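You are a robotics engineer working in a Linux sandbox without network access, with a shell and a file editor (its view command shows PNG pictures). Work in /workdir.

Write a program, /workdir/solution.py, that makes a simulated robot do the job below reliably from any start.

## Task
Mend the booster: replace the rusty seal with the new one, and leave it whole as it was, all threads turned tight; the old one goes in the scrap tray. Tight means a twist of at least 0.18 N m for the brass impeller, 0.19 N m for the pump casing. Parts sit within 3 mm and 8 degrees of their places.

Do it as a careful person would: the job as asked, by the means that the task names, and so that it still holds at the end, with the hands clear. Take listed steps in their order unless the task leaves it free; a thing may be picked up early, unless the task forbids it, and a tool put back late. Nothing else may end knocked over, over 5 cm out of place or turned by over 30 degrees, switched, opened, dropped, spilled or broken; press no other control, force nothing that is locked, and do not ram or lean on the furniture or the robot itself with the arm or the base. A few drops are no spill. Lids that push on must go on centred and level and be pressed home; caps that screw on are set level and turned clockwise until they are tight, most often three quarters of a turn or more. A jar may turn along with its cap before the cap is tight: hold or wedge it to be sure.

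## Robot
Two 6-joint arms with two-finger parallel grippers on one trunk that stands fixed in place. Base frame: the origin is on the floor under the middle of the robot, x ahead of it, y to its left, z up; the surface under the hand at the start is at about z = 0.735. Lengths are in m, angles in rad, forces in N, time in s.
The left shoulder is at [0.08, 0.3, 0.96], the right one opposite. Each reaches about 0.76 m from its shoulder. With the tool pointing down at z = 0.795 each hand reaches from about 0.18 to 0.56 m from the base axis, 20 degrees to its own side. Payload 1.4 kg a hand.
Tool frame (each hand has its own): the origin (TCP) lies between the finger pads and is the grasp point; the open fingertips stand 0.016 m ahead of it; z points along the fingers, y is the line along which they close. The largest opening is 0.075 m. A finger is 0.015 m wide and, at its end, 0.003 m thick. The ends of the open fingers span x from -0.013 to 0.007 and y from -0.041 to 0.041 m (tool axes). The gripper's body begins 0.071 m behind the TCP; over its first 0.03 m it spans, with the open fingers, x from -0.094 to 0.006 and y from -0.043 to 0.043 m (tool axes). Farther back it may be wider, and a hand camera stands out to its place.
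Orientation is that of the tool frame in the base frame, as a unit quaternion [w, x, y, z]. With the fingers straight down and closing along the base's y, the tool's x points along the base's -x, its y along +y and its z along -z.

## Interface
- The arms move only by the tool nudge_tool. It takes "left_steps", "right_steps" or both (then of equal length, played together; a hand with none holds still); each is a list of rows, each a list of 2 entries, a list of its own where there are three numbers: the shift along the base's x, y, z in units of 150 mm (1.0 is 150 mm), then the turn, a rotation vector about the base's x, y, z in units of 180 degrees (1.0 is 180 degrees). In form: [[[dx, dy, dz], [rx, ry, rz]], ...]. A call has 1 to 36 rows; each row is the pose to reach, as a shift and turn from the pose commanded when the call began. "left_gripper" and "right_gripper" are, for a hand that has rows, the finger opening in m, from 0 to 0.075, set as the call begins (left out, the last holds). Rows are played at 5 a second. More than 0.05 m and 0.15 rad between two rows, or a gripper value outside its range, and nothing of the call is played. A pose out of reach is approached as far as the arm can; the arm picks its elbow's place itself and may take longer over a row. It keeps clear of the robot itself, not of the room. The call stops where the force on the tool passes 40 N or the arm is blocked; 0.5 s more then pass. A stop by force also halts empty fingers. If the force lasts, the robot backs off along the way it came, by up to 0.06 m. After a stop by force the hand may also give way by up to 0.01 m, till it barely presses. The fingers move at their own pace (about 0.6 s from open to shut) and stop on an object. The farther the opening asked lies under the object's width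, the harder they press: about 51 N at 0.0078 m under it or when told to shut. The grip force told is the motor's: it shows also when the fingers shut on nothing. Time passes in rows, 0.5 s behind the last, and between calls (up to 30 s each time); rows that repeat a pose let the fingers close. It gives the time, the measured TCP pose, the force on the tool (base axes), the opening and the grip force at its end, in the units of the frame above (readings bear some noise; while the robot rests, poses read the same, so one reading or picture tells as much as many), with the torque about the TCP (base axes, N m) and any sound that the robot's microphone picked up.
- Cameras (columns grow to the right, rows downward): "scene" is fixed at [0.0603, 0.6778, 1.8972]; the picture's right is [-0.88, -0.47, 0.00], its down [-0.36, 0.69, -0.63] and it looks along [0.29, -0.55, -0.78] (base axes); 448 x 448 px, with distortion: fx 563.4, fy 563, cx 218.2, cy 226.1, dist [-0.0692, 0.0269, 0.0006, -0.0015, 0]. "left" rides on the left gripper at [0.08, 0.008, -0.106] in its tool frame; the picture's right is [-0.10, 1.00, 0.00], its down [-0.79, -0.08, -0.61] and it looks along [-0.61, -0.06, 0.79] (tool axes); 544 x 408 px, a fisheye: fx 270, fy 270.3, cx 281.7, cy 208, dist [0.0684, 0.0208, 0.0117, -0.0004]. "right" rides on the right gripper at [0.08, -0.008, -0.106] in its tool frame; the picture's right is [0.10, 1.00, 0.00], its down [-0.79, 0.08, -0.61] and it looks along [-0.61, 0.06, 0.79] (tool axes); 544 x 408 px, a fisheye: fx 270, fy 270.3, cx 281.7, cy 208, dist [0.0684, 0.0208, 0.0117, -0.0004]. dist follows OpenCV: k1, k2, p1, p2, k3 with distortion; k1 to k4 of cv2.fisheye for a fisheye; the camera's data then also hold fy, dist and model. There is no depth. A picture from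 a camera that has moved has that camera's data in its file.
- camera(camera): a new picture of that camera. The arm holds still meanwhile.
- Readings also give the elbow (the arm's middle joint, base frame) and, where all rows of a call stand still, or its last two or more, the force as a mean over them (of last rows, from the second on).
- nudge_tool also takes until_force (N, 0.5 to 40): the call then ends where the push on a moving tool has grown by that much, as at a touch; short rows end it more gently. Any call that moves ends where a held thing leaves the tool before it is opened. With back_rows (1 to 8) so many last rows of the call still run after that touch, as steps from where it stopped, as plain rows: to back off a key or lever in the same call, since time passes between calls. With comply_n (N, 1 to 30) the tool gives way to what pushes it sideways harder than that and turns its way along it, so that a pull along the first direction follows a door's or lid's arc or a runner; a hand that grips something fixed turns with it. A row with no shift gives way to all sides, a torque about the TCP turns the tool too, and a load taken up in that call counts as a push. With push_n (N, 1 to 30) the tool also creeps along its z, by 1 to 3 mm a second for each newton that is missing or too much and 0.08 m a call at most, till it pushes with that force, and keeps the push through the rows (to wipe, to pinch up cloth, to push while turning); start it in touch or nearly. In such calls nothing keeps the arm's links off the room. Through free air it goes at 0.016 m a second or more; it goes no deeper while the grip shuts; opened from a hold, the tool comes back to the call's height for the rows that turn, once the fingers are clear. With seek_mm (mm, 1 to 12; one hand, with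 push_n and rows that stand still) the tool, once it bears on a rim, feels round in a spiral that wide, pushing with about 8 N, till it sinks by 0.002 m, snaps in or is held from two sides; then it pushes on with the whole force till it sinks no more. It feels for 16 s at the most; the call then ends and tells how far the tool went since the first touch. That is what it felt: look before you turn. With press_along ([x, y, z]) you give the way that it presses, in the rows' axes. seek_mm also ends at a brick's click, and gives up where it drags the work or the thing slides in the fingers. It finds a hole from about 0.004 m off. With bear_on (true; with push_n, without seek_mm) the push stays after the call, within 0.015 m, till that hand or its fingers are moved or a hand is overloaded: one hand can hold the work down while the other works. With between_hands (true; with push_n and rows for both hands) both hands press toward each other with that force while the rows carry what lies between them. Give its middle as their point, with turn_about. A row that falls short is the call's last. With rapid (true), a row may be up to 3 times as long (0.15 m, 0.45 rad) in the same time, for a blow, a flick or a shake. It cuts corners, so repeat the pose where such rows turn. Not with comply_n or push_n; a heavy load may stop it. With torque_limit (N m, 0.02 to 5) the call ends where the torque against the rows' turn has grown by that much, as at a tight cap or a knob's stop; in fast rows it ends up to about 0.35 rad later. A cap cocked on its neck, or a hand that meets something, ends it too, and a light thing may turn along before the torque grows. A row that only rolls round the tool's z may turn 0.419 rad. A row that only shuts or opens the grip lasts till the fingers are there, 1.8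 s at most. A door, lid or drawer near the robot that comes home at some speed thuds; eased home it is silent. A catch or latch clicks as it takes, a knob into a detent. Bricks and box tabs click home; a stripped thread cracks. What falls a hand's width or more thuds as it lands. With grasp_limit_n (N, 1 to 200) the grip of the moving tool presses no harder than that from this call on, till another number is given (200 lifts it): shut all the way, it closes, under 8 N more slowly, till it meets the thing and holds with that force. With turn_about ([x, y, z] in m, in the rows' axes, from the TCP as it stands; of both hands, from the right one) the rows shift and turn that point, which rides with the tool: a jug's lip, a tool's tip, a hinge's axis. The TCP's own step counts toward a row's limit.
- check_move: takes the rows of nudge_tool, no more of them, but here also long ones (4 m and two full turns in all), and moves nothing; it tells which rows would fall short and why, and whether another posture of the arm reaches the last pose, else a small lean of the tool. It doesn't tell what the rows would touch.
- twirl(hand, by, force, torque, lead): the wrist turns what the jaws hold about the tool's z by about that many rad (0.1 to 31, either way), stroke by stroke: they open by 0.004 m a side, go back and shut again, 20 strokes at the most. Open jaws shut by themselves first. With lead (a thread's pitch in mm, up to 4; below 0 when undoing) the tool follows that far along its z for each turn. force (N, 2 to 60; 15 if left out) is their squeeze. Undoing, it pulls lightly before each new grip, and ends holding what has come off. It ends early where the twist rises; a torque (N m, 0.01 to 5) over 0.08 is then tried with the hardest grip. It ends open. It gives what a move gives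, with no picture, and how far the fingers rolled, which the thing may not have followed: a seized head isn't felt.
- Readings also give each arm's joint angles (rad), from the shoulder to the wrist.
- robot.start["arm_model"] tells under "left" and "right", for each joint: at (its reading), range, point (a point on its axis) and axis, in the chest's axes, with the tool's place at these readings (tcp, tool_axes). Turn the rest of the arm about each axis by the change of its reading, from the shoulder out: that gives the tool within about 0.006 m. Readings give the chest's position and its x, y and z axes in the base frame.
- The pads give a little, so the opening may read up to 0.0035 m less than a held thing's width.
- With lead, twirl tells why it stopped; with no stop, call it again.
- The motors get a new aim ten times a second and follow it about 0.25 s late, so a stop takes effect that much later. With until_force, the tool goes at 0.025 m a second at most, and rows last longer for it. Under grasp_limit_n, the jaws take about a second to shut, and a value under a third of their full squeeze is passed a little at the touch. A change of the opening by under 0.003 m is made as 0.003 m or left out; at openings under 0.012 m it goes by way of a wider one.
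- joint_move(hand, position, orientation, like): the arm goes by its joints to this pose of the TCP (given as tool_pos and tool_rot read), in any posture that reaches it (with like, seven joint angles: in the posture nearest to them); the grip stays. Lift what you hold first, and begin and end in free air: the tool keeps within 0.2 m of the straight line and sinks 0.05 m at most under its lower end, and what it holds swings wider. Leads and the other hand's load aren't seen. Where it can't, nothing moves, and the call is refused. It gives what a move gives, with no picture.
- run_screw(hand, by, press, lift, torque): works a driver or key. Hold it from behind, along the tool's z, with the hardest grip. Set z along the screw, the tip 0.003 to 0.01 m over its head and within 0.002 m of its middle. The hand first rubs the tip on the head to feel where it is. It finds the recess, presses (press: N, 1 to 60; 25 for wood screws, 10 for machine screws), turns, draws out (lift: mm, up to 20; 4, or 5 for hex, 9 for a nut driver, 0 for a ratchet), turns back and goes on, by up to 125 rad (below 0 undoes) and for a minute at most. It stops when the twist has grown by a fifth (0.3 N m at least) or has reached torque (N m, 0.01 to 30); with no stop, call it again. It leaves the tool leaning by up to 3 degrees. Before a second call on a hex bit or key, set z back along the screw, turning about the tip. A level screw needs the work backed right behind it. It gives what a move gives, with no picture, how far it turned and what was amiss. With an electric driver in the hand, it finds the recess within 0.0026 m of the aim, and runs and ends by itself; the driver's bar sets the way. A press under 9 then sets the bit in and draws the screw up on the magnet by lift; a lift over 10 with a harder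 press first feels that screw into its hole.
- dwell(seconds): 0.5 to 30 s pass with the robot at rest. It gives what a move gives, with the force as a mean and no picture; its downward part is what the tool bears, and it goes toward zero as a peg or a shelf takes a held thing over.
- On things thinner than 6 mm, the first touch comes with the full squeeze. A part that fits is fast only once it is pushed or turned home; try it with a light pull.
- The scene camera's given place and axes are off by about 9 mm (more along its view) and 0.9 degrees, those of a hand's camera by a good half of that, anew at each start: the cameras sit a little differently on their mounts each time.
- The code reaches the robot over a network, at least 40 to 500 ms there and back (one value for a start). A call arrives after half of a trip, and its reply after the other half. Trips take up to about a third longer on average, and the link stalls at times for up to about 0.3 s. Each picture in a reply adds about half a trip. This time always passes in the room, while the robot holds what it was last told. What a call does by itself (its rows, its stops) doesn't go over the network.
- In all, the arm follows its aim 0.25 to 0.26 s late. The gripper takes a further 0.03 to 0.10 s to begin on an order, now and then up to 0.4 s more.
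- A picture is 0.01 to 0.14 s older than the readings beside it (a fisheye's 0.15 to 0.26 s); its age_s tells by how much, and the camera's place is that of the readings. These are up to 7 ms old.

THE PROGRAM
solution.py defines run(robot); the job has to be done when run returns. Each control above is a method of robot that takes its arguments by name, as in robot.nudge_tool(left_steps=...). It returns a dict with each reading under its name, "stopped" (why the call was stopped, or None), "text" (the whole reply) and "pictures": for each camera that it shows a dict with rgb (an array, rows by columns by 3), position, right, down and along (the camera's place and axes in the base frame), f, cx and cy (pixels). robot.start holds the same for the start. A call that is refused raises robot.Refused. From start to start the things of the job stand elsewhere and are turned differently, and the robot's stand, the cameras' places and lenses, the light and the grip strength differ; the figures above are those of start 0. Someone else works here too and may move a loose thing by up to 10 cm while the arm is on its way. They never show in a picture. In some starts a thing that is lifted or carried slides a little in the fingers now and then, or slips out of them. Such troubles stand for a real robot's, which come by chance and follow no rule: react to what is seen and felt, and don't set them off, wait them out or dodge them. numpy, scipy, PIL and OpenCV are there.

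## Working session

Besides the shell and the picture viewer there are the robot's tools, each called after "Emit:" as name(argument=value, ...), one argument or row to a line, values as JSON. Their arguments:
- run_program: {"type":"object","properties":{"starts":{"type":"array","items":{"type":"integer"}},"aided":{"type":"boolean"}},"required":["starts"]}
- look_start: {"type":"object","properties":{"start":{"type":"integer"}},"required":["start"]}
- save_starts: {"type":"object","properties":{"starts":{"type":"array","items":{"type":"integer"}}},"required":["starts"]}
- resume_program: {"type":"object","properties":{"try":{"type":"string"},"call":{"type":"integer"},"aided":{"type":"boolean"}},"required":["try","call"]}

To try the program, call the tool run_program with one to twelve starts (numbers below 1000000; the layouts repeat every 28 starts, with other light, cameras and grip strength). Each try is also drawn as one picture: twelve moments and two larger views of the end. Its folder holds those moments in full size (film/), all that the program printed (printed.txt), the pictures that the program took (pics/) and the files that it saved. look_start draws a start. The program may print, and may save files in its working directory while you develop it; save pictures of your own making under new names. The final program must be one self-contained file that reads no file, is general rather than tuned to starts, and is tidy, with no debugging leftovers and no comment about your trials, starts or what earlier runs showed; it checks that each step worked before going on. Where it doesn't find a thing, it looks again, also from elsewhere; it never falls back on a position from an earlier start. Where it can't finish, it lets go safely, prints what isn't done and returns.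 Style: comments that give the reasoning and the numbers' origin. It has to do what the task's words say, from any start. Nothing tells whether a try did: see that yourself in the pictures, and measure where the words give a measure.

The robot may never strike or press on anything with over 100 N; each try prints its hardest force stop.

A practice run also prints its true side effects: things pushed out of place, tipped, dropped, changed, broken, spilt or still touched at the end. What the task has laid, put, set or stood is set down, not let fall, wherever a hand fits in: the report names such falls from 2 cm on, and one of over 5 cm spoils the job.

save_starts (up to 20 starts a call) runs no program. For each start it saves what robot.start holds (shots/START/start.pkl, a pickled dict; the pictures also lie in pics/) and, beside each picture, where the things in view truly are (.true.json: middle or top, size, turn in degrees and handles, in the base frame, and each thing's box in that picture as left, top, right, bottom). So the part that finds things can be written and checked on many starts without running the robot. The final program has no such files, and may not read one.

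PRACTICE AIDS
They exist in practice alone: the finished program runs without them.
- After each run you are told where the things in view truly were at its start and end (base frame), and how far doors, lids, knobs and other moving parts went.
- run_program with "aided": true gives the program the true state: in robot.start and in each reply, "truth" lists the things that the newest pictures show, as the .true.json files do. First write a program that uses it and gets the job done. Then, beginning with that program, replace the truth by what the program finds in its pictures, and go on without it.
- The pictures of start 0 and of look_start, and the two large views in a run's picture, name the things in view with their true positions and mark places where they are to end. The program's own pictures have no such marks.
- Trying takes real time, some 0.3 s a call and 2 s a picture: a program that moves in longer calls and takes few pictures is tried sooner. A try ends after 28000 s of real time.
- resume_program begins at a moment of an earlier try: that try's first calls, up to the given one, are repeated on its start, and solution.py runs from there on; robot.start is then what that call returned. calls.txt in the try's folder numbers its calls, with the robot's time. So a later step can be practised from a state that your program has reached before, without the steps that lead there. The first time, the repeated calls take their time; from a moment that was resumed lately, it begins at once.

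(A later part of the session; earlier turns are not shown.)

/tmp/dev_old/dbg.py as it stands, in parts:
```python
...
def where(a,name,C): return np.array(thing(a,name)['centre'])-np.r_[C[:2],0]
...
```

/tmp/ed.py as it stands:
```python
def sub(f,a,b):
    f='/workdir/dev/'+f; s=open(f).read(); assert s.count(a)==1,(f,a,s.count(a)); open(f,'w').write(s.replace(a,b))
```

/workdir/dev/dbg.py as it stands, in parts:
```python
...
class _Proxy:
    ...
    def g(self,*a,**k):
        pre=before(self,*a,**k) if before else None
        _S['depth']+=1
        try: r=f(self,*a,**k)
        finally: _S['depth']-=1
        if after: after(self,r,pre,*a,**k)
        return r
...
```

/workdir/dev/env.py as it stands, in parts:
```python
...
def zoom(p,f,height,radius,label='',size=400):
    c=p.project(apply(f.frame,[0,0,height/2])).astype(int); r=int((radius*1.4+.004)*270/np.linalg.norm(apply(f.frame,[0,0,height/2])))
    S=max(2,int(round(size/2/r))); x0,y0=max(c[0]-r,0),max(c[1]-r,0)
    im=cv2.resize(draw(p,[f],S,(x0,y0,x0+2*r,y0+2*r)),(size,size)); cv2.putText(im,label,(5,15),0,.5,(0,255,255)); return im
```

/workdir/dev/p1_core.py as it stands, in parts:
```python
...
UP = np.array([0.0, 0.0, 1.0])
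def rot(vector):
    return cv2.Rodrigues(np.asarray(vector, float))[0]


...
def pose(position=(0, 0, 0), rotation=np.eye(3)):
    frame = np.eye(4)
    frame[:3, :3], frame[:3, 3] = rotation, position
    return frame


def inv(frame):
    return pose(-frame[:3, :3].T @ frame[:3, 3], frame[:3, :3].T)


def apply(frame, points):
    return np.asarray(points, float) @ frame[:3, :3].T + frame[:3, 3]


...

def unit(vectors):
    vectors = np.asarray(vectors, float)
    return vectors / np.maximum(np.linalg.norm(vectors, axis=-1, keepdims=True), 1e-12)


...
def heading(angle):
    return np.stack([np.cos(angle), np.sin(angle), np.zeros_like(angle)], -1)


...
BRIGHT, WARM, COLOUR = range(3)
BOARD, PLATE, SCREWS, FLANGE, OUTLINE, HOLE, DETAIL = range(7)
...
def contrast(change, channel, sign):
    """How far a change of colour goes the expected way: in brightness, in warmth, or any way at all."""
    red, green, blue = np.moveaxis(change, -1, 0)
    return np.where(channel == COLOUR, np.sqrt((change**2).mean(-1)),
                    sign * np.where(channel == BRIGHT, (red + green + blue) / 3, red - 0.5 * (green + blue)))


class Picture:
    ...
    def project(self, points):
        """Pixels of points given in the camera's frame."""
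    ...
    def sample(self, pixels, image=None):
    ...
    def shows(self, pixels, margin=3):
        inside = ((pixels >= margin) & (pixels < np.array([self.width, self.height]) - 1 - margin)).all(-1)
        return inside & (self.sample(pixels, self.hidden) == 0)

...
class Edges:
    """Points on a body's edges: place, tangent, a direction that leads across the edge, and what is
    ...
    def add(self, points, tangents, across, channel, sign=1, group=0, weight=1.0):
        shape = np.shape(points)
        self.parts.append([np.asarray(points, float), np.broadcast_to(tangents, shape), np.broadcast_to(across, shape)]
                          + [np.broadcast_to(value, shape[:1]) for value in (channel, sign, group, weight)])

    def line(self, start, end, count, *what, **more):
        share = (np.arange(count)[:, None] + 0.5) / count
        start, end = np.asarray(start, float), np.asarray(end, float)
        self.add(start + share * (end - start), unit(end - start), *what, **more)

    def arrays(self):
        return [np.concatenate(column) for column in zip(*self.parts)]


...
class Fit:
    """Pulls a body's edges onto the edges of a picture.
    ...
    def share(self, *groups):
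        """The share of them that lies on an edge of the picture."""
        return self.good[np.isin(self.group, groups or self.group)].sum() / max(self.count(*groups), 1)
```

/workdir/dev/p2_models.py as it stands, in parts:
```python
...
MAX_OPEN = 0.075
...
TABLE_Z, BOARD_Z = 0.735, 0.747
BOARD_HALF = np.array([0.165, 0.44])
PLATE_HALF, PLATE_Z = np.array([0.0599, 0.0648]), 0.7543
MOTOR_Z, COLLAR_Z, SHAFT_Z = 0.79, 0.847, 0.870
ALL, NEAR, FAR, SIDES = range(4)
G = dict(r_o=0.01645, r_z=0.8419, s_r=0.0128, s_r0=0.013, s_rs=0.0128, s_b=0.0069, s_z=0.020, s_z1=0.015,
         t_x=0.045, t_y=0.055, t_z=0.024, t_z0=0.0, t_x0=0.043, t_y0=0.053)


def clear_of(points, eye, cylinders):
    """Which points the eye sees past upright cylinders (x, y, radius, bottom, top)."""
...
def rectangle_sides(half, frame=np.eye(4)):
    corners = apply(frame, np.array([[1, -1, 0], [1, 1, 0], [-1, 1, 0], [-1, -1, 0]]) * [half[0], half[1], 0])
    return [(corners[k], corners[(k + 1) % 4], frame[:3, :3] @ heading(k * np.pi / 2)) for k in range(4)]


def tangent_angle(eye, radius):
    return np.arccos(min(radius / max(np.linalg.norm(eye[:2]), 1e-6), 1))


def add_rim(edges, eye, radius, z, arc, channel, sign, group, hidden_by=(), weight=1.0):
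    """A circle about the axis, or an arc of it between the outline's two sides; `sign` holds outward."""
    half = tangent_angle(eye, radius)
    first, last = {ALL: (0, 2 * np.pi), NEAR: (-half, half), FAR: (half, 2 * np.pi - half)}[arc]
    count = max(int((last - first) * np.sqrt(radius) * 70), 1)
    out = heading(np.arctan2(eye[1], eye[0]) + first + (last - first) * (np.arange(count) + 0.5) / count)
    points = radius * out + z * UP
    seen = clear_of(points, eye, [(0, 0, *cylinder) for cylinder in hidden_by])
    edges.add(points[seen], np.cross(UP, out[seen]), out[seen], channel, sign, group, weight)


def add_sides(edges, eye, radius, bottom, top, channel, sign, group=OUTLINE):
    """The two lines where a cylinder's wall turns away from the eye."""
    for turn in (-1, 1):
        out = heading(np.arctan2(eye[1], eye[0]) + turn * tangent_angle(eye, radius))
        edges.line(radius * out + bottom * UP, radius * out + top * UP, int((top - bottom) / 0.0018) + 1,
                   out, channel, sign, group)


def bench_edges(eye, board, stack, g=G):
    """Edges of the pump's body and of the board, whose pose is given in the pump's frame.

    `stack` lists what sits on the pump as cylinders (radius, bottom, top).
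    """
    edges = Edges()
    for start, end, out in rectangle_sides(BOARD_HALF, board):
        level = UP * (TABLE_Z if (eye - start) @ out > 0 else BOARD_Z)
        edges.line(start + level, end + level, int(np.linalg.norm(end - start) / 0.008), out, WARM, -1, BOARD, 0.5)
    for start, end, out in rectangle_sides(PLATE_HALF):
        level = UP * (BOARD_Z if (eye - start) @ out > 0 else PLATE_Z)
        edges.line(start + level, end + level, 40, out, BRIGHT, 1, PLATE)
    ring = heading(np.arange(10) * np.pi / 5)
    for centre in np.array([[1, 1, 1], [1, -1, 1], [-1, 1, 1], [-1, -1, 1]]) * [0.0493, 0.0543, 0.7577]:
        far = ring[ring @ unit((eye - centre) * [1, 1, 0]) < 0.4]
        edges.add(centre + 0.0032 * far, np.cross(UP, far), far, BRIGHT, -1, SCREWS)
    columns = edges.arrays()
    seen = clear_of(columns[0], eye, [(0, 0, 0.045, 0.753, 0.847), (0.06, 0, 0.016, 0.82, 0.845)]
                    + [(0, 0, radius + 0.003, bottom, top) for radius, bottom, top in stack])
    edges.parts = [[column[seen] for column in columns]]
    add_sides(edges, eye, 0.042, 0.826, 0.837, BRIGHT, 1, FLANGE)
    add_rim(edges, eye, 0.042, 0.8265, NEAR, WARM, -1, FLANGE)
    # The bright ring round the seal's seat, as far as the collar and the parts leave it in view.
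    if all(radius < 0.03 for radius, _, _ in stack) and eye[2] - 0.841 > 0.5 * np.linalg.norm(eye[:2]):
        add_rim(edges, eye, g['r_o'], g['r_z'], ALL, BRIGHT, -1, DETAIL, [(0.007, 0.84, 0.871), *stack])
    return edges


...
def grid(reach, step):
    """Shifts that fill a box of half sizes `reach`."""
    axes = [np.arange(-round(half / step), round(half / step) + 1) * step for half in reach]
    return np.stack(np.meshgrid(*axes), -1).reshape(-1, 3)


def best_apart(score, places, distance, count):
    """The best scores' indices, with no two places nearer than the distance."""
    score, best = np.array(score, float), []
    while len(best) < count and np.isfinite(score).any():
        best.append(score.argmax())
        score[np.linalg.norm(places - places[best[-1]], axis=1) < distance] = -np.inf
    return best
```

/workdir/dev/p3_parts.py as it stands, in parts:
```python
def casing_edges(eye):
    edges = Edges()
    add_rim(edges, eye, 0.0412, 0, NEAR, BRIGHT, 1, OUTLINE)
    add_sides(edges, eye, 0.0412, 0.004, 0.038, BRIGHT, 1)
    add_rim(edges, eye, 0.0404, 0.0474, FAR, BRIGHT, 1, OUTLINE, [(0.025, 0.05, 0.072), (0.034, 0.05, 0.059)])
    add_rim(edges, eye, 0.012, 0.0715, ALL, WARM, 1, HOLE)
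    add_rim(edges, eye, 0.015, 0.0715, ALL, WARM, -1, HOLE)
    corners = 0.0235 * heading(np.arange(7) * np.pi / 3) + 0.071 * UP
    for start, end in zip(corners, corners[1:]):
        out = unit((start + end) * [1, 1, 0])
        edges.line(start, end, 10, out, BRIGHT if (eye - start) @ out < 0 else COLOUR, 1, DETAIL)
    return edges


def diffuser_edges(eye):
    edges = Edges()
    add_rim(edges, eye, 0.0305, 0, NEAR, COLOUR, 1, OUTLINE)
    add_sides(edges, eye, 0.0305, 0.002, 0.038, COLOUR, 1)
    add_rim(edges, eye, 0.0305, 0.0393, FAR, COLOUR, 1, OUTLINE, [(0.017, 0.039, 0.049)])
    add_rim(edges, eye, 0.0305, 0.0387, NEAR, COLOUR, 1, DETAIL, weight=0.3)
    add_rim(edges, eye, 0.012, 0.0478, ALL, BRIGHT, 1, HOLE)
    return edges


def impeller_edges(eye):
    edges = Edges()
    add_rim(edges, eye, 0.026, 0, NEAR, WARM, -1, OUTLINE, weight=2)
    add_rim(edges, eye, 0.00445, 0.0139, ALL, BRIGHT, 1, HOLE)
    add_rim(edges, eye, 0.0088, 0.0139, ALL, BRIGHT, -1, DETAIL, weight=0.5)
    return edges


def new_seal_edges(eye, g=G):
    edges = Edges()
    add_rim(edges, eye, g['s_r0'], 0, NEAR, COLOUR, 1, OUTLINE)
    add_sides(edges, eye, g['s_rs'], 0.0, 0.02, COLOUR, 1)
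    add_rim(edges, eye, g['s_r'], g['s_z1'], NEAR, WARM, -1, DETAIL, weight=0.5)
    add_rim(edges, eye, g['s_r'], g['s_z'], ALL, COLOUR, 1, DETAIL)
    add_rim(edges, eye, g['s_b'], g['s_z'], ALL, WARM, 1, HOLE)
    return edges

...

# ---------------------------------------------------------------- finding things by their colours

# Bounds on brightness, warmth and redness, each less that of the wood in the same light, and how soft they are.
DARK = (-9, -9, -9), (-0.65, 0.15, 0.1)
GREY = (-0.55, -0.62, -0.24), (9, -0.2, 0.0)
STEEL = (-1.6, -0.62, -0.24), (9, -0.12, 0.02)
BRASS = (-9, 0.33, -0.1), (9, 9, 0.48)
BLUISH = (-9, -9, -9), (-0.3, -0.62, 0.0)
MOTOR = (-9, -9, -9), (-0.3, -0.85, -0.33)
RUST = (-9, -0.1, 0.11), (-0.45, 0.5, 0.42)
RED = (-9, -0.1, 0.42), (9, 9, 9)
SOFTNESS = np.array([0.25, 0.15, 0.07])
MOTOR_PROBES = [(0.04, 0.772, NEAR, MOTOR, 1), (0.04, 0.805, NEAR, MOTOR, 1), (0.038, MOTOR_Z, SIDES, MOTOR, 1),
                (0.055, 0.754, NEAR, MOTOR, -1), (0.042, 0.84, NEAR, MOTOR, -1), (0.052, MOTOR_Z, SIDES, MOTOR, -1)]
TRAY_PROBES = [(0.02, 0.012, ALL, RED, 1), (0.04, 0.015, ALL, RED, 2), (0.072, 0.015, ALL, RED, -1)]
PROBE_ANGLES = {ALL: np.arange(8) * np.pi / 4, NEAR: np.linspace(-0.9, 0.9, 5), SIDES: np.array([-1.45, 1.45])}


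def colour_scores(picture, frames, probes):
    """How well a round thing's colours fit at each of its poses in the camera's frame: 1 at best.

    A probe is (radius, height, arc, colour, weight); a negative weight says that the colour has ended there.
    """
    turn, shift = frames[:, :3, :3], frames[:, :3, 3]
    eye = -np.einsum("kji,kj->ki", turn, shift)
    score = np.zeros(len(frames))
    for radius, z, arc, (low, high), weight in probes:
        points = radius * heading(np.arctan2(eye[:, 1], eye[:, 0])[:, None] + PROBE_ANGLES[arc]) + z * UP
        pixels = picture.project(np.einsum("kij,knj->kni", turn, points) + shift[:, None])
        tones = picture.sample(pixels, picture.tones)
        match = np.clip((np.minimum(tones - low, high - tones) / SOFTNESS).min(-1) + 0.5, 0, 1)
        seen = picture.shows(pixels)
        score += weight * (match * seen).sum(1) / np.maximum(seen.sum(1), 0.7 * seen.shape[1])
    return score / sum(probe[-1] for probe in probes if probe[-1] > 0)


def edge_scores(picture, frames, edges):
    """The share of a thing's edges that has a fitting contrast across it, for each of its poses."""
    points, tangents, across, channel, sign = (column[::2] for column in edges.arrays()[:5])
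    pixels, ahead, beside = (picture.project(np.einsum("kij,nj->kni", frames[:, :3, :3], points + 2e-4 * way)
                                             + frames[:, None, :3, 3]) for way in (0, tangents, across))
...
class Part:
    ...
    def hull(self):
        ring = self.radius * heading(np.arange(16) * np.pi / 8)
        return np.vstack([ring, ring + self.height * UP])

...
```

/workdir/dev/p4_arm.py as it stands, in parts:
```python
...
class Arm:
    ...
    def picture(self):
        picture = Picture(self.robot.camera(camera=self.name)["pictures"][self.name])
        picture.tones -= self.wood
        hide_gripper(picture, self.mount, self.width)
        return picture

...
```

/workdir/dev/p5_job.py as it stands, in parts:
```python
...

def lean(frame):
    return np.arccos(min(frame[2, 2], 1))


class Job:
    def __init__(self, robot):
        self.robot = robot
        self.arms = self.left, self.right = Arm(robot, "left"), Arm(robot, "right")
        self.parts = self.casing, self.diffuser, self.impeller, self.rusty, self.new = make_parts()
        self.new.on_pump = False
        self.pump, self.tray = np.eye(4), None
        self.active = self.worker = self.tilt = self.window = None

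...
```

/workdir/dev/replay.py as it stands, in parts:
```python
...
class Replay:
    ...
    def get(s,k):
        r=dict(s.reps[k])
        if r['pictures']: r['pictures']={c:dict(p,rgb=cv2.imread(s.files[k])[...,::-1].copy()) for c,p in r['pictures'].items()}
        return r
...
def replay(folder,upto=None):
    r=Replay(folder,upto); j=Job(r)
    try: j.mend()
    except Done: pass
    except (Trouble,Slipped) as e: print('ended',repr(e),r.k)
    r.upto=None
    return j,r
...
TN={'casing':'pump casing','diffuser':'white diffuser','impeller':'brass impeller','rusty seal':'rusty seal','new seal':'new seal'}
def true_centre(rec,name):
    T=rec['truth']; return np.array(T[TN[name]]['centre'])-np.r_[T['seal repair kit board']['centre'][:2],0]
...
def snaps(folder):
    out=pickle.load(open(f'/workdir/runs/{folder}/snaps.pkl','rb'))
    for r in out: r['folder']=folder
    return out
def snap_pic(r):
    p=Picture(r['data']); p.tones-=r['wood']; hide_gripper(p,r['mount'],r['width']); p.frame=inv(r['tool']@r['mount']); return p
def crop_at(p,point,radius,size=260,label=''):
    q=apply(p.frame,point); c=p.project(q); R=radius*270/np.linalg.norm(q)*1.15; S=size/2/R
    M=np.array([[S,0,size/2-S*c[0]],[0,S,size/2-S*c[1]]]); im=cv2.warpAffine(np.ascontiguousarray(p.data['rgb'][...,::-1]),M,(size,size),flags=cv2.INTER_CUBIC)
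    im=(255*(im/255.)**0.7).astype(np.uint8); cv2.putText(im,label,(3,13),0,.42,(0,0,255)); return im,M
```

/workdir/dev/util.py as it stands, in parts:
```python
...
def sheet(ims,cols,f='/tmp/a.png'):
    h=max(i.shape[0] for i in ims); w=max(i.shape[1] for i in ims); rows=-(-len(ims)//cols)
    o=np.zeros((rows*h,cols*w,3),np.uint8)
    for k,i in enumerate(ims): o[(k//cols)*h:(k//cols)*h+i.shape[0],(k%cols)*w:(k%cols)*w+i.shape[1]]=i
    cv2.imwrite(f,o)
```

View /tmp/a.png

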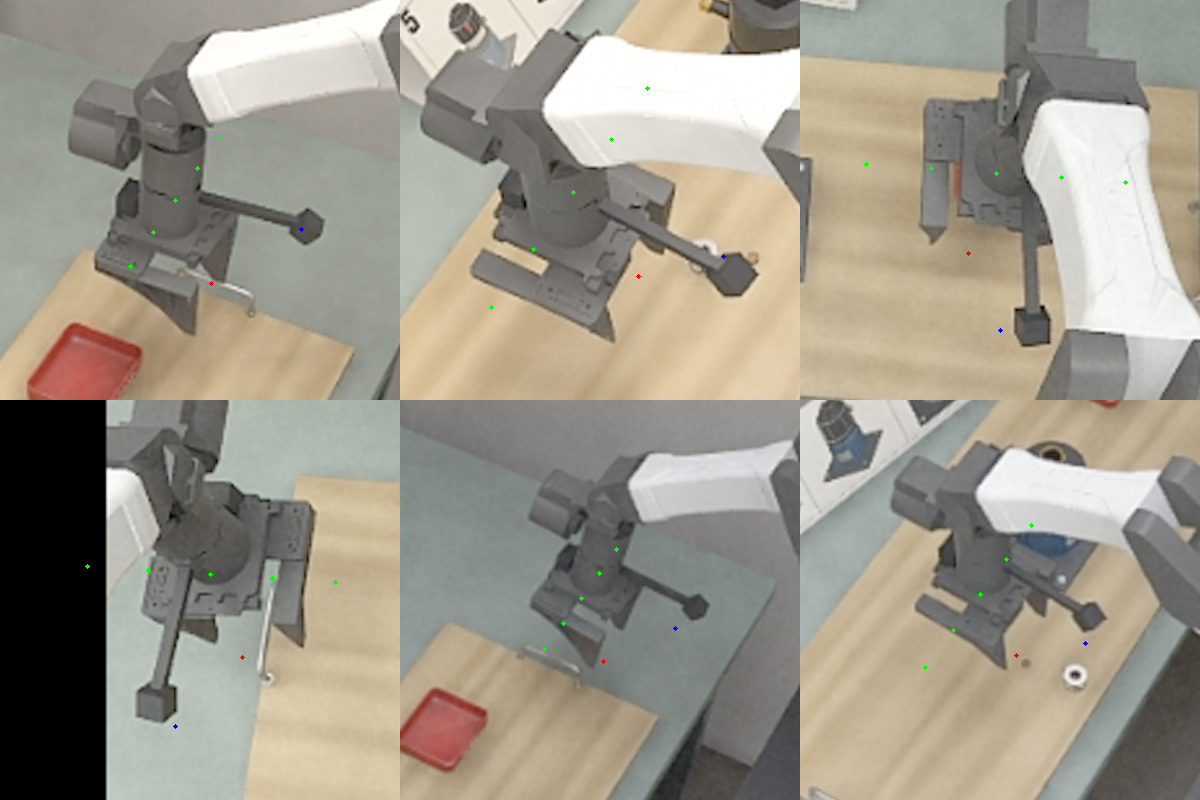

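```bash
cd /workdir/dev; cat > /tmp/e1.py <<'E'
exec(open('/tmp/ed.py').read())
# ---- p1
sub('p1_core.py','''def unit(vectors):''','''def lean(frame):
    """The angle between a frame's z axis and the upright."""
    return np.arccos(np.clip(frame[2, 2], -1, 1))


def spun(frame, toward):
    """A frame turned about its own z axis till its y axis is nearest to a direction."""
    x, z = unit(np.cross(toward, frame[:3, 2])), frame[:3, 2]
    return pose(frame[:3, 3], np.column_stack([x, np.cross(z, x), z]))


def unit(vectors):''')
# ---- p2
sub('p2_models.py','''ALL, NEAR, FAR, SIDES = range(4)
G = dict(r_o=0.01645, r_z=0.8419, s_r=0.0128, s_r0=0.013, s_rs=0.0128, s_b=0.0069, s_z=0.020, s_z1=0.015,
         t_x=0.045, t_y=0.055, t_z=0.024, t_z0=0.0, t_x0=0.043, t_y0=0.053)
''','''# Pieces of a circle about a round thing's axis: all of it; the arc on the wall that faces the eye; its two ends;
# the arc that is outline, on a wall's low or high corner; all of it, if it is in view on the top or the underside.
ALL, NEAR, SIDES, LOW, HIGH, TOP, UNDER = range(7)
GRAZING = 0.15
''')
sub('p2_models.py','''    """A circle about the axis, or an arc of it between the outline's two sides; `sign` holds outward."""
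    half = tangent_angle(eye, radius)
    first, last = {ALL: (0, 2 * np.pi), NEAR: (-half, half), FAR: (half, 2 * np.pi - half)}[arc]
''','''    """A circle about the axis, or an arc of it; `sign` holds outward, and on a wall downward."""
    half, rise = tangent_angle(eye, radius), unit(eye - z * UP)[2]
    if (arc == TOP and rise < GRAZING) or (arc == UNDER and rise > -GRAZING):
        return
    near, far = (-half, half), (half, 2 * np.pi - half)
    first, last = {NEAR: near, LOW: near if rise > 0 else far, HIGH: far if rise > 0 else near}.get(arc, (0, 2 * np.pi))
''')
sub('p2_models.py','''    edges.add(points[seen], np.cross(UP, out[seen]), out[seen], channel, sign, group, weight)
''','''    across = out * (arc != NEAR) + UP * {NEAR: -1, LOW: -1, HIGH: 1}.get(arc, 0)
    edges.add(points[seen], np.cross(UP, out[seen]), across[seen], channel, sign, group, weight)
''')
s=open('/workdir/dev/p2_models.py').read()
a=s.index('def bench_edges'); b=s.index('    for start, end, out in rectangle_sides(PLATE_HALF)')
s=s[:a]+'''def bench_edges(eye, board, stack):
    """Edges of the pump's body and of the board, whose pose is given in the pump's frame, if it is given.

    `stack` lists what sits on the pump as cylinders (radius, bottom, top).
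    """
    edges = Edges()
    for start, end, out in [] if board is None else rectangle_sides(BOARD_HALF, board):
        level = UP * (TABLE_Z if (eye - start) @ out > 0 else BOARD_Z)
        edges.line(start + level, end + level, int(np.linalg.norm(end - start) / 0.008), out, WARM, -1, BOARD, 0.5)
'''+s[b:]
s=s.replace("g['r_o'], g['r_z']","0.01645, 0.8419")
open('/workdir/dev/p2_models.py','w').write(s)
# ---- p3
s=open('/workdir/dev/p3_parts.py').read()
b=s.index('# ---------------------------------------------------------------- finding things')
s='''def casing_edges(eye):
    edges = Edges()
    add_rim(edges, eye, 0.0412, 0, LOW, BRIGHT, 1, OUTLINE)
    add_sides(edges, eye, 0.0412, 0.004, 0.038, BRIGHT, 1)
    add_rim(edges, eye, 0.0404, 0.0474, HIGH, BRIGHT, 1, OUTLINE, [(0.025, 0.05, 0.072), (0.034, 0.05, 0.059)])
    add_rim(edges, eye, 0.012, 0.0715, TOP, WARM, 1, HOLE)
    add_rim(edges, eye, 0.015, 0.0715, TOP, WARM, -1, HOLE)
    corners = 0.0235 * heading(np.arange(7) * np.pi / 3) + 0.071 * UP
    for start, end in zip(corners, corners[1:]):
        out = unit((start + end) * [1, 1, 0])
        if ((eye - start) @ out < 0) == (eye[2] > 0.071) and clear_of(start[None], eye, [(0, 0, 0.041, 0, 0.047)])[0]:
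            edges.line(start, end, 10, out + UP, BRIGHT, 1, DETAIL)
        elif eye[2] > 0.071:
            edges.line(start, end, 10, out, COLOUR, 1, DETAIL)
    return edges


def diffuser_edges(eye):
    edges = Edges()
    add_rim(edges, eye, 0.0305, 0, LOW, COLOUR, 1, OUTLINE)
    add_sides(edges, eye, 0.0305, 0.002, 0.038, COLOUR, 1)
    add_rim(edges, eye, 0.0305, 0.0393, HIGH, COLOUR, 1, OUTLINE, [(0.017, 0.039, 0.049)])
    add_rim(edges, eye, 0.012, 0.0478, TOP, BRIGHT, 1, HOLE)
    add_rim(edges, eye, 0.0275, 0, UNDER, BRIGHT, 1, HOLE)
    if unit(eye - 0.048 * UP)[2] > GRAZING:
        add_rim(edges, eye, 0.0305, 0.0387, NEAR, COLOUR, 1, DETAIL, weight=0.3)
    else:
        add_rim(edges, eye, 0.016, 0.048, HIGH, COLOUR, 1, OUTLINE, [(0.03, 0, 0.039)])
    return edges


def impeller_edges(eye):
    edges = Edges()
    add_rim(edges, eye, 0.026, 0, LOW if eye[2] > 0 else ALL, WARM, -1, OUTLINE, weight=2)
    add_rim(edges, eye, 0.00445, 0.0139, TOP, BRIGHT, 1, HOLE)
    add_rim(edges, eye, 0.0088, 0.0139, TOP, BRIGHT, -1, DETAIL, weight=0.5)
    add_rim(edges, eye, 0.00445, 0, UNDER, BRIGHT, 1, HOLE)
    return edges


def new_seal_edges(eye):
    edges = Edges()
    add_rim(edges, eye, 0.013, 0, LOW, COLOUR, 1, OUTLINE)
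    add_sides(edges, eye, 0.0128, 0, 0.02, COLOUR, 1)
    add_rim(edges, eye, 0.0128, 0.015, NEAR, WARM, -1, DETAIL, weight=0.5)
    add_rim(edges, eye, 0.0128, 0.02, HIGH, COLOUR, 1, OUTLINE)
    if eye[2] > 0.02:
        add_rim(edges, eye, 0.0128, 0.02, NEAR, COLOUR, 1, DETAIL)
    add_rim(edges, eye, 0.0069, 0.02, TOP, WARM, 1, HOLE)
    add_rim(edges, eye, 0.0069, 0, UNDER, COLOUR, 1, HOLE)
    return edges


def rusty_seal_edges(eye):
    edges = Edges()
    add_rim(edges, eye, 0.0127, 0, LOW, COLOUR, 1, OUTLINE)
    add_sides(edges, eye, 0.0129, 0.002, 0.02, COLOUR, 1)
    add_rim(edges, eye, 0.0129, 0.0197, HIGH, COLOUR, 1, OUTLINE)
    add_rim(edges, eye, 0.0063, 0.0197, TOP, WARM, 1, HOLE)
    add_rim(edges, eye, 0.0063, 0, UNDER, COLOUR, 1, HOLE)
    return edges


'''+s[b:]
open('/workdir/dev/p3_parts.py','w').write(s)
E
python3 /tmp/e1.py; python3 - <<'E'
exec(open('/workdir/dev/env.py').read()); exec(open('/workdir/dev/replay.py').read())
S=snaps('027_start7'); ims=[]
for k in (1,2,3,4,5,6,7,8,10,11,12,13,15,16,17,18,20,21,22):
    r=S[k]; p=snap_pic(r); n=' '.join(r['tag'].split()[1:]); c=true_centre(r,n)
    ims.append(crop_at(p,c,{'new seal':.025,'diffuser':.05,'casing':.065,'impeller':.04}[n],200,f"{k} {r['tag']} t{r['truth'][TN[n]]['tilt']}")[0])
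sheet(ims,7); print(S[10]['truth']['white diffuser'])
E
```

```text
{'name': 'white diffuser', 'centre': [0.39, -0.329, 0.778], 'size': [0.061, 0.061, 0.048], 'yaw': -94.0, 'tilt': 90, 'foot_top_z': [0.735, 0.82]}
```

View /tmp/a.png

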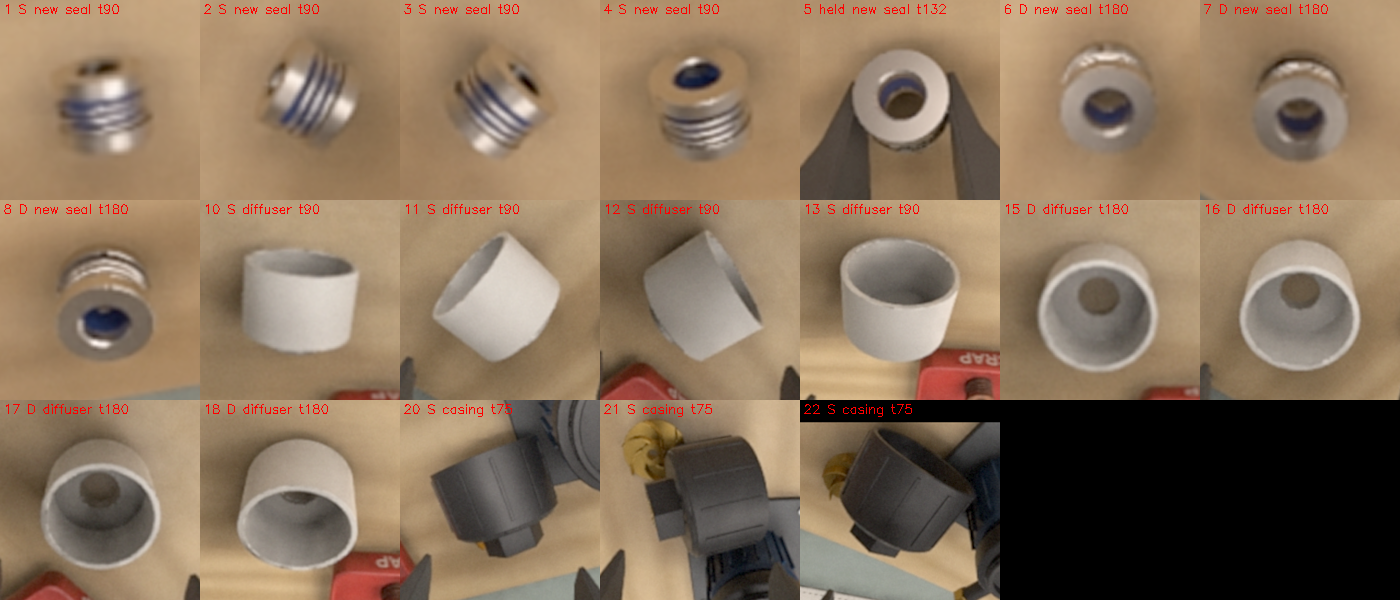

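```bash
cd /workdir/dev; cat > /tmp/e2.py <<'E'
s=open('/workdir/dev/p3_parts.py').read()
b=s.index('# ---------------------------------------------------------------- finding things')
s=s[:b]+'''# ---------------------------------------------------------------- finding things by their colours

# Bounds on brightness, warmth and redness, each less that of the wood in the same light, and how soft they are.
DARK = (-9, -9, -9), (-0.65, 0.15, 0.1)
GREY = (-0.55, -0.62, -0.24), (9, -0.2, 0.0)
STEEL = (-1.6, -0.62, -0.24), (9, -0.12, 0.02)
COOL = (-9, -9, -9), (9, -0.3, 0.0)
BRASS = (-9, 0.33, -0.1), (9, 9, 0.48)
BLUISH = (-9, -9, -9), (-0.3, -0.62, 0.0)
MOTOR = (-9, -9, -9), (-0.3, -0.85, -0.33)
RUST = (-9, -0.1, 0.11), (-0.45, 0.5, 0.42)
RED = (-9, -0.1, 0.42), (9, 9, 9)
SOFTNESS = np.array([0.25, 0.15, 0.07])
MOTOR_PROBES = [(0.04, 0.772, NEAR, MOTOR, 1), (0.04, 0.805, NEAR, MOTOR, 1), (0.038, MOTOR_Z, SIDES, MOTOR, 1),
                (0.055, 0.754, NEAR, MOTOR, -1), (0.042, 0.84, NEAR, MOTOR, -1), (0.052, MOTOR_Z, SIDES, MOTOR, -1)]
TRAY_PROBES = [(0.02, 0.012, ALL, RED, 1), (0.04, 0.015, ALL, RED, 2), (0.072, 0.015, ALL, RED, -1)]
PROBE_ANGLES = {NEAR: np.linspace(-0.9, 0.9, 5), LOW: np.linspace(-0.9, 0.9, 5), SIDES: np.array([-1.45, 1.45])}


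def colour_scores(picture, frames, probes):
    """How well a round thing's colours fit at each of its poses in the camera's frame: 1 at best.

    A probe is (radius, height, arc, colour, weight); a negative weight says that the colour has ended there.
    """
    turn, shift = frames[:, :3, :3], frames[:, :3, 3]
    eye = -np.einsum("kji,kj->ki", turn, shift)
    score, total = np.zeros((2, len(frames)))
    for radius, z, arc, (low, high), weight in probes:
        rise = unit(eye - z * UP)[:, 2]
        facing = np.arctan2(eye[:, 1], eye[:, 0]) + np.pi * (arc == LOW) * (rise < 0)
        # An end face counts as far as it is turned to the eye.
        weight = weight * np.clip({TOP: rise, UNDER: -rise}.get(arc, 1) / 0.8, 0, 1)
        points = radius * heading(facing[:, None] + PROBE_ANGLES.get(arc, np.arange(8) * np.pi / 4)) + z * UP
        pixels = picture.project(np.einsum("kij,knj->kni", turn, points) + shift[:, None])
        tones = picture.sample(pixels, picture.tones)
        match = np.clip((np.minimum(tones - low, high - tones) / SOFTNESS).min(-1) + 0.5, 0, 1)
        seen = picture.shows(pixels)
        score += weight * (match * seen).sum(1) / np.maximum(seen.sum(1), 0.7 * seen.shape[1])
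        total += np.maximum(weight, 0)
    return score / total


def edge_scores(picture, frames, edges):
    """The share of a thing's edges that has a fitting contrast across it, for each of its poses."""
    points, tangents, across, channel, sign = (column[::2] for column in edges.arrays()[:5])
    pixels, ahead, beside = (picture.project(np.einsum("kij,nj->kni", frames[:, :3, :3], points + 2e-4 * way)
                                             + frames[:, None, :3, 3]) for way in (0, tangents, across))
    normals = unit(ahead - pixels)[..., ::-1] * [1, -1]
    normals *= 2 * np.sign(((beside - pixels) * normals).sum(-1))[..., None]
    rise = contrast(picture.sample(pixels + normals) - picture.sample(pixels - normals), channel, sign)
    return (np.clip(rise / 25, -0.3, 1) * picture.shows(pixels)).mean(1)


def shifted(frame, shifts):
    """Copies of a pose, moved along the outer frame's axes."""
    frames = np.tile(frame, (len(shifts), 1, 1))
    frames[:, :3, 3] += shifts
    return frames


class Part:
    """A loose part: its looks, how it is held, how it sits in the pump, and where it is.

    `profile` lists the corners (radius, height) of its hull. `seat` is the height of its underside in the pump, and
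    `ledges` are those at which it can catch on the way there.
    """

    def __init__(self, name, edges, probes, profile, width, opening, squeeze, grip_height, seat, ledges=(),
                 turns=0, lead=0.0):
        self.name, self.edges, self.probes = name, edges, probes
        self.radius, self.height = np.max(profile, 0)
        self.hull = np.vstack([radius * heading(np.arange(16) * np.pi / 8) + z * UP for radius, z in profile])
        self.middle = UP * self.height / 2
        self.width, self.opening, self.squeeze, self.grip_height = width, opening, squeeze, grip_height
        self.seat, self.ledges, self.thread, self.lead = seat, ledges, 2 * np.pi * turns, lead / (2 * np.pi)
        # Its pose while it lies loose and has been seen; on the pump, the angle by which it is unscrewed.
        self.frame, self.on_pump, self.undone = None, True, 0.0
        # In the hand: a correction to the distance that its size tells, and how well it fitted last.
        self.depth, self.quality = 1.0, np.inf

    def level(self):
        """The height of its underside on the pump."""
        return self.seat + self.lead * np.clip(self.undone, 0, self.thread)

    def bottom(self, frame):
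        return apply(frame, self.hull)[:, 2].min()

    def resting(self, place, rotation):
        """Its pose when it rests, turned so, on a level surface with its middle over `place`."""
        return pose(place - (rotation @ self.middle) * [1, 1, 0] - self.bottom(pose(rotation=rotation)) * UP, rotation)

    def fit(self, picture, frame, spread, reaches=(4, 3, 2, 2)):
        fit = Fit(picture, frame, self.edges, spread, reaches, self.middle)
        fit.colour = colour_scores(picture, fit.frame[None], self.probes)[0]
        fit.quality = fit.share() + 0.4 * fit.colour
        fit.sound = fit.share() > 0.3 and fit.colour > 0.35 and fit.quality > 0.58
        return fit

    def find(self, picture, frames, spread, penalty=0.0):
        """The best fit that grows out of these poses in the camera's frame, or None if the part isn't there.

        The colours tell roughly where it may be; around each such place the edges pick the poses worth a fit.
        """
        penalty = np.broadcast_to(penalty, len(frames))
        colours = colour_scores(picture, frames, self.probes)
        middles = frames[:, :3, 3] + frames[:, :3, :3] @ self.middle
        best, most = None, 0.0
        for seed in best_apart(np.where(colours > 0.3, colours, -np.inf), middles, 0.025, 3):
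            near = np.flatnonzero((np.linalg.norm(middles - middles[seed], axis=1) < 0.025)
                                  & (colours > 0.6 * colours[seed]))
            near = near[np.argsort(-colours[near])[:2500]]
            scores = edge_scores(picture, frames[near], self.edges(inv(frames[seed])[:3, 3]))
            for k in near[best_apart(scores + 0.3 * colours[near] - penalty[near], middles[near], 0.0025, 5)]:
                fit = self.fit(picture, frames[k], spread)
                if fit.sound and fit.quality - penalty[k] > most:
                    best, most = fit, fit.quality - penalty[k]
        return best

    def find_turned(self, picture, frames, shifts, slack):
        """The best fit from poses in the world that differ in their turn, each at the best of these shifts."""
        starts = []
        for frame in frames:
            tries = picture.frame @ shifted(frame, shifts)
            colours = colour_scores(picture, tries, self.probes)
            near = np.argsort(-colours)[:60]
            scores = colours[near] + edge_scores(picture, tries[near], self.edges(inv(tries[near[0]])[:3, 3]))
            starts.append((scores.max(), tries[near[scores.argmax()]]))
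        # Poses 30 degrees apart leave the outline up to a quarter of the radius off.
        reach = np.clip(0.25 * self.radius * picture.focal[0] / np.linalg.norm(starts[0][1][:3, 3]), 4, 10)
        fits = [self.fit(picture, start, [slack] * 3 + [0.2] * 3, np.geomspace(reach, 2, 7))
                for _, start in sorted(starts, key=lambda start: -start[0])[:24]]
        return max(fits, key=lambda fit: fit.quality)


def make_parts():
    casing = Part("casing", casing_edges,
                  [(0.04, 0.008, NEAR, DARK, 1), (0.04, 0.03, NEAR, DARK, 1), (0.036, 0.05, ALL, DARK, 1),
                   (0.019, 0.071, ALL, DARK, 1), (0.0135, 0.0715, TOP, DARK, -0.7), (0.046, 0.025, SIDES, DARK, -1),
                   (0.045, -0.002, LOW, DARK, -0.5)],
                  [(0.041, 0), (0.041, 0.048), (0.0235, 0.072)], width=0.0395, opening=MAX_OPEN, squeeze=200,
                  grip_height=0.068, seat=0.840, ledges=(0.879,), turns=2, lead=0.003)
    diffuser = Part("diffuser", diffuser_edges,
                    [(0.0305, 0.006, NEAR, GREY, 0.5), (0.0305, 0.025, NEAR, GREY, 1), (0.026, 0.04, ALL, GREY, 1.5),
                     (0.036, 0.02, SIDES, GREY, -0.7), (0.034, -0.002, LOW, GREY, -0.7)],
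                    [(0.0305, 0), (0.0305, 0.04), (0.016, 0.048)], width=0.0602, opening=MAX_OPEN, squeeze=30,
                    grip_height=0.033, seat=0.839, ledges=(0.871, 0.847))
    impeller = Part("impeller", impeller_edges,
                    [(0.023, 0.002, NEAR, BRASS, 1), (0.016, 0.006, ALL, BRASS, 1), (0.022, 0.003, SIDES, BRASS, 1),
                     (0.03, 0, LOW, BRASS, -1), (0.031, 0.002, SIDES, BRASS, -0.5)],
                    [(0.026, 0), (0.025, 0.012), (0.009, 0.014)], width=0.0502, opening=0.07, squeeze=200,
                    grip_height=0.008, seat=0.859, ledges=(0.870,), turns=3, lead=0.00125)
    rusty = Part("rusty seal", rusty_seal_edges,
                 [(0.0127, 0.003, NEAR, RUST, 1), (0.013, 0.016, NEAR, RUST, 1), (0.0105, 0.02, ALL, RUST, 1),
                  (0.016, 0.008, SIDES, RUST, -0.5), (0.0155, -0.001, LOW, RUST, -0.5)],
                 [(0.013, 0), (0.013, 0.02)], width=0.0248, opening=0.04, squeeze=30, grip_height=0.018, seat=0.839)
    new = Part("new seal", new_seal_edges,
               [(0.012, 0.009, NEAR, COOL, 0.3), (0.018, 0.009, SIDES, COOL, -0.1)]
               + [probe for z, end in ((0.02, TOP), (0, UNDER)) for probe in
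                  ((0.003, z, end, BLUISH, 1), (0.01, z, end, STEEL, 0.7), (0.01, z, end, BLUISH, -0.7))],
               [(0.013, 0), (0.013, 0.02)], width=0.0248, opening=0.044, squeeze=30, grip_height=0.0175, seat=0.839,
               ledges=(0.870, 0.858))
    return casing, diffuser, impeller, rusty, new
'''
open('/workdir/dev/p3_parts.py','w').write(s)
E
python3 /tmp/e2.py; cat > /tmp/t1.py <<'E'
exec(open('/workdir/dev/env.py').read()); exec(open('/workdir/dev/replay.py').read())
P={p.name:p for p in make_parts()}
ATT=[rot(UP*(2*np.pi*k/n))@rot([0,np.radians(t),0]) for t,n in((0,1),(30,6),(60,10),(90,12),(120,10),(150,6),(180,1)) for k in range(n)]
S=snaps('027_start7'); ims=[]; rng=np.random.default_rng(0)
for k in (1,2,3,4,6,7,8,10,11,12,13,15,16,17,18,20,21,22):
    r=S[k]; p=snap_pic(r); n=' '.join(r['tag'].split()[1:]); c=true_centre(r,n); part=P[n]; t0=time.time()
    places=BOARD_Z*UP+grid([*BOARD_HALF,0],part.radius/4)
    sc=np.max([colour_scores(p,p.frame@shifted(part.resting(0*UP,R),places),part.probes) for R in (ATT[0],ATT[17],ATT[20],ATT[23],ATT[26])],0)
    seeds=best_apart(sc,places,0.03,4); t1=time.time()
    fits=[part.find_turned(p,[part.resting(places[s],R) for R in ATT],grid([.6*part.radius,.6*part.radius,0],part.radius/10),0.004) for s in seeds]
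    f=max(fits,key=lambda f:f.quality); W=inv(p.frame)@f.frame
    print(k,n,'seed',np.round(sc[seeds],2),'q',np.round([f.quality for f in fits],2),f'sh {f.share():.2f} c {f.colour:.2f} err',np.round(1000*(apply(W,part.middle)-c),1),'lean',round(np.degrees(lean(W))),r['truth'][TN[n]]['tilt'],'bottom',round(1000*(part.bottom(W)-BOARD_Z),1),f't {t1-t0:.1f} {time.time()-t1:.1f}')
    ims.append(zoom(p,f,part.height,max(part.radius,.6*part.height),str(k),230))
sheet(ims,6)
E
python3 /tmp/t1.py
```

```text
1 new seal seed [0.92 0.85 0.83 0.77] q [0.86 0.85 0.71 0.78] sh 0.58 c 0.69 err [ 1.5 -3.  -1.1] lean 85 90 bottom -2.0 t 1.9 1.9
2 new seal seed [0.67 0.63 0.6  0.57] q [1.12 0.67 0.9  0.75] sh 0.82 c 0.74 err [ -68.4 -201.4    0.4] lean 98 90 bottom -0.9 t 1.8 1.9
3 new seal seed [0.83 0.74 0.66 0.63] q [0.72 0.67 0.78 0.79] sh 0.67 c 0.31 err [ 1.1  1.1 -2. ] lean 90 90 bottom -2.1 t 1.8 1.9
4 new seal seed [0.83 0.74 0.73 0.73] q [0.67 0.83 0.74 0.78] sh 0.61 c 0.56 err [ 3.5  0.  -1.9] lean 87 90 bottom -2.5 t 1.8 1.8
6 new seal seed [0.76 0.73 0.64 0.6 ] q [0.94 0.78 0.72 0.69] sh 0.68 c 0.63 err [ 4.3 -2.  -2.2] lean 151 180 bottom -7.2 t 1.8 1.9
7 new seal seed [0.83 0.63 0.6  0.57] q [0.74 0.67 0.94 0.96] sh 0.64 c 0.80 err [-86.2 192.5  -0.6] lean 35 180 bottom -6.2 t 1.9 2.0
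8 new seal seed [0.93 0.64 0.49 0.41] q [1.03 0.67 0.68 0.89] sh 0.67 c 0.92 err [ 1.1  0.8 -0.2] lean 180 180 bottom -0.3 t 1.9 1.9
10 diffuser seed [1.   0.66 0.63 0.56] q [1.12 1.12 1.05 0.39] sh 0.72 c 1.00 err [ 3.7 -1.1 -3.8] lean 90 90 bottom -3.4 t 0.2 2.0
11 diffuser seed [1.   0.7  0.61 0.51] q [1.18 1.18 1.19 1.18] sh 0.79 c 1.00 err [ 0.8 -0.9 -0.8] lean 91 90 bottom -0.2 t 0.2 2.0
12 diffuser seed [1.   0.7  0.61 0.57] q [1.22 1.22 0.71 0.71] sh 0.83 c 0.98 err [ 0.3 -0.7  0.7] lean 89 90 bottom 0.8 t 0.2 1.9
13 diffuser seed [0.95 0.75 0.74 0.72] q [1.18 0.74 0.74 1.  ] sh 0.80 c 0.94 err [ 5.  -1.9 -2.5] lean 90 90 bottom -2.0 t 0.2 1.9
15 diffuser seed [0.89 0.64 0.57 0.54] q [1.2  0.87 0.82 0.43] sh 0.91 c 0.74 err [ 2.7 -1.  -2. ] lean 179 180 bottom -2.2 t 0.2 2.0
16 diffuser seed [0.99 0.69 0.61 0.58] q [1.33 0.98 0.92 0.61] sh 0.94 c 0.97 err [ 0.  -0.4  0.4] lean 179 180 bottom 0.2 t 0.2 2.1
17 diffuser seed [0.64 0.61 0.59 0.59] q [0.72 1.1  0.73 1.1 ] sh 0.89 c 0.55 err [-0.3 -0.3  0.7] lean 180 180 bottom 0.5 t 0.2 2.0
18 diffuser seed [0.89 0.82 0.74 0.68] q [1.22 0.68 0.8  0.79] sh 0.89 c 0.83 err [ 2.  -0.8 -0.3] lean 179 180 bottom -0.4 t 0.2 2.0
20 casing seed [0.7  0.67 0.66 0.63] q [0.72 0.57 0.82 0.93] sh 0.69 c 0.60 err [-22.1 110.6  -9.7] lean 142 75 bottom -5.5 t 0.2 2.3
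21 casing seed [0.86 0.84 0.83 0.76] q [0.92 0.78 0.7  0.93] sh 0.57 c 0.90 err [-39.7  80.9 -18.1] lean 171 75 bottom -10.2 t 0.2 2.2
22 casing seed [0.92 0.81 0.81 0.75] q [0.82 0.91 0.6  0.64] sh 0.51 c 1.00 err [-39.5  92.    7.9] lean 167 75 bottom 14.5 t 0.1 2.3
```

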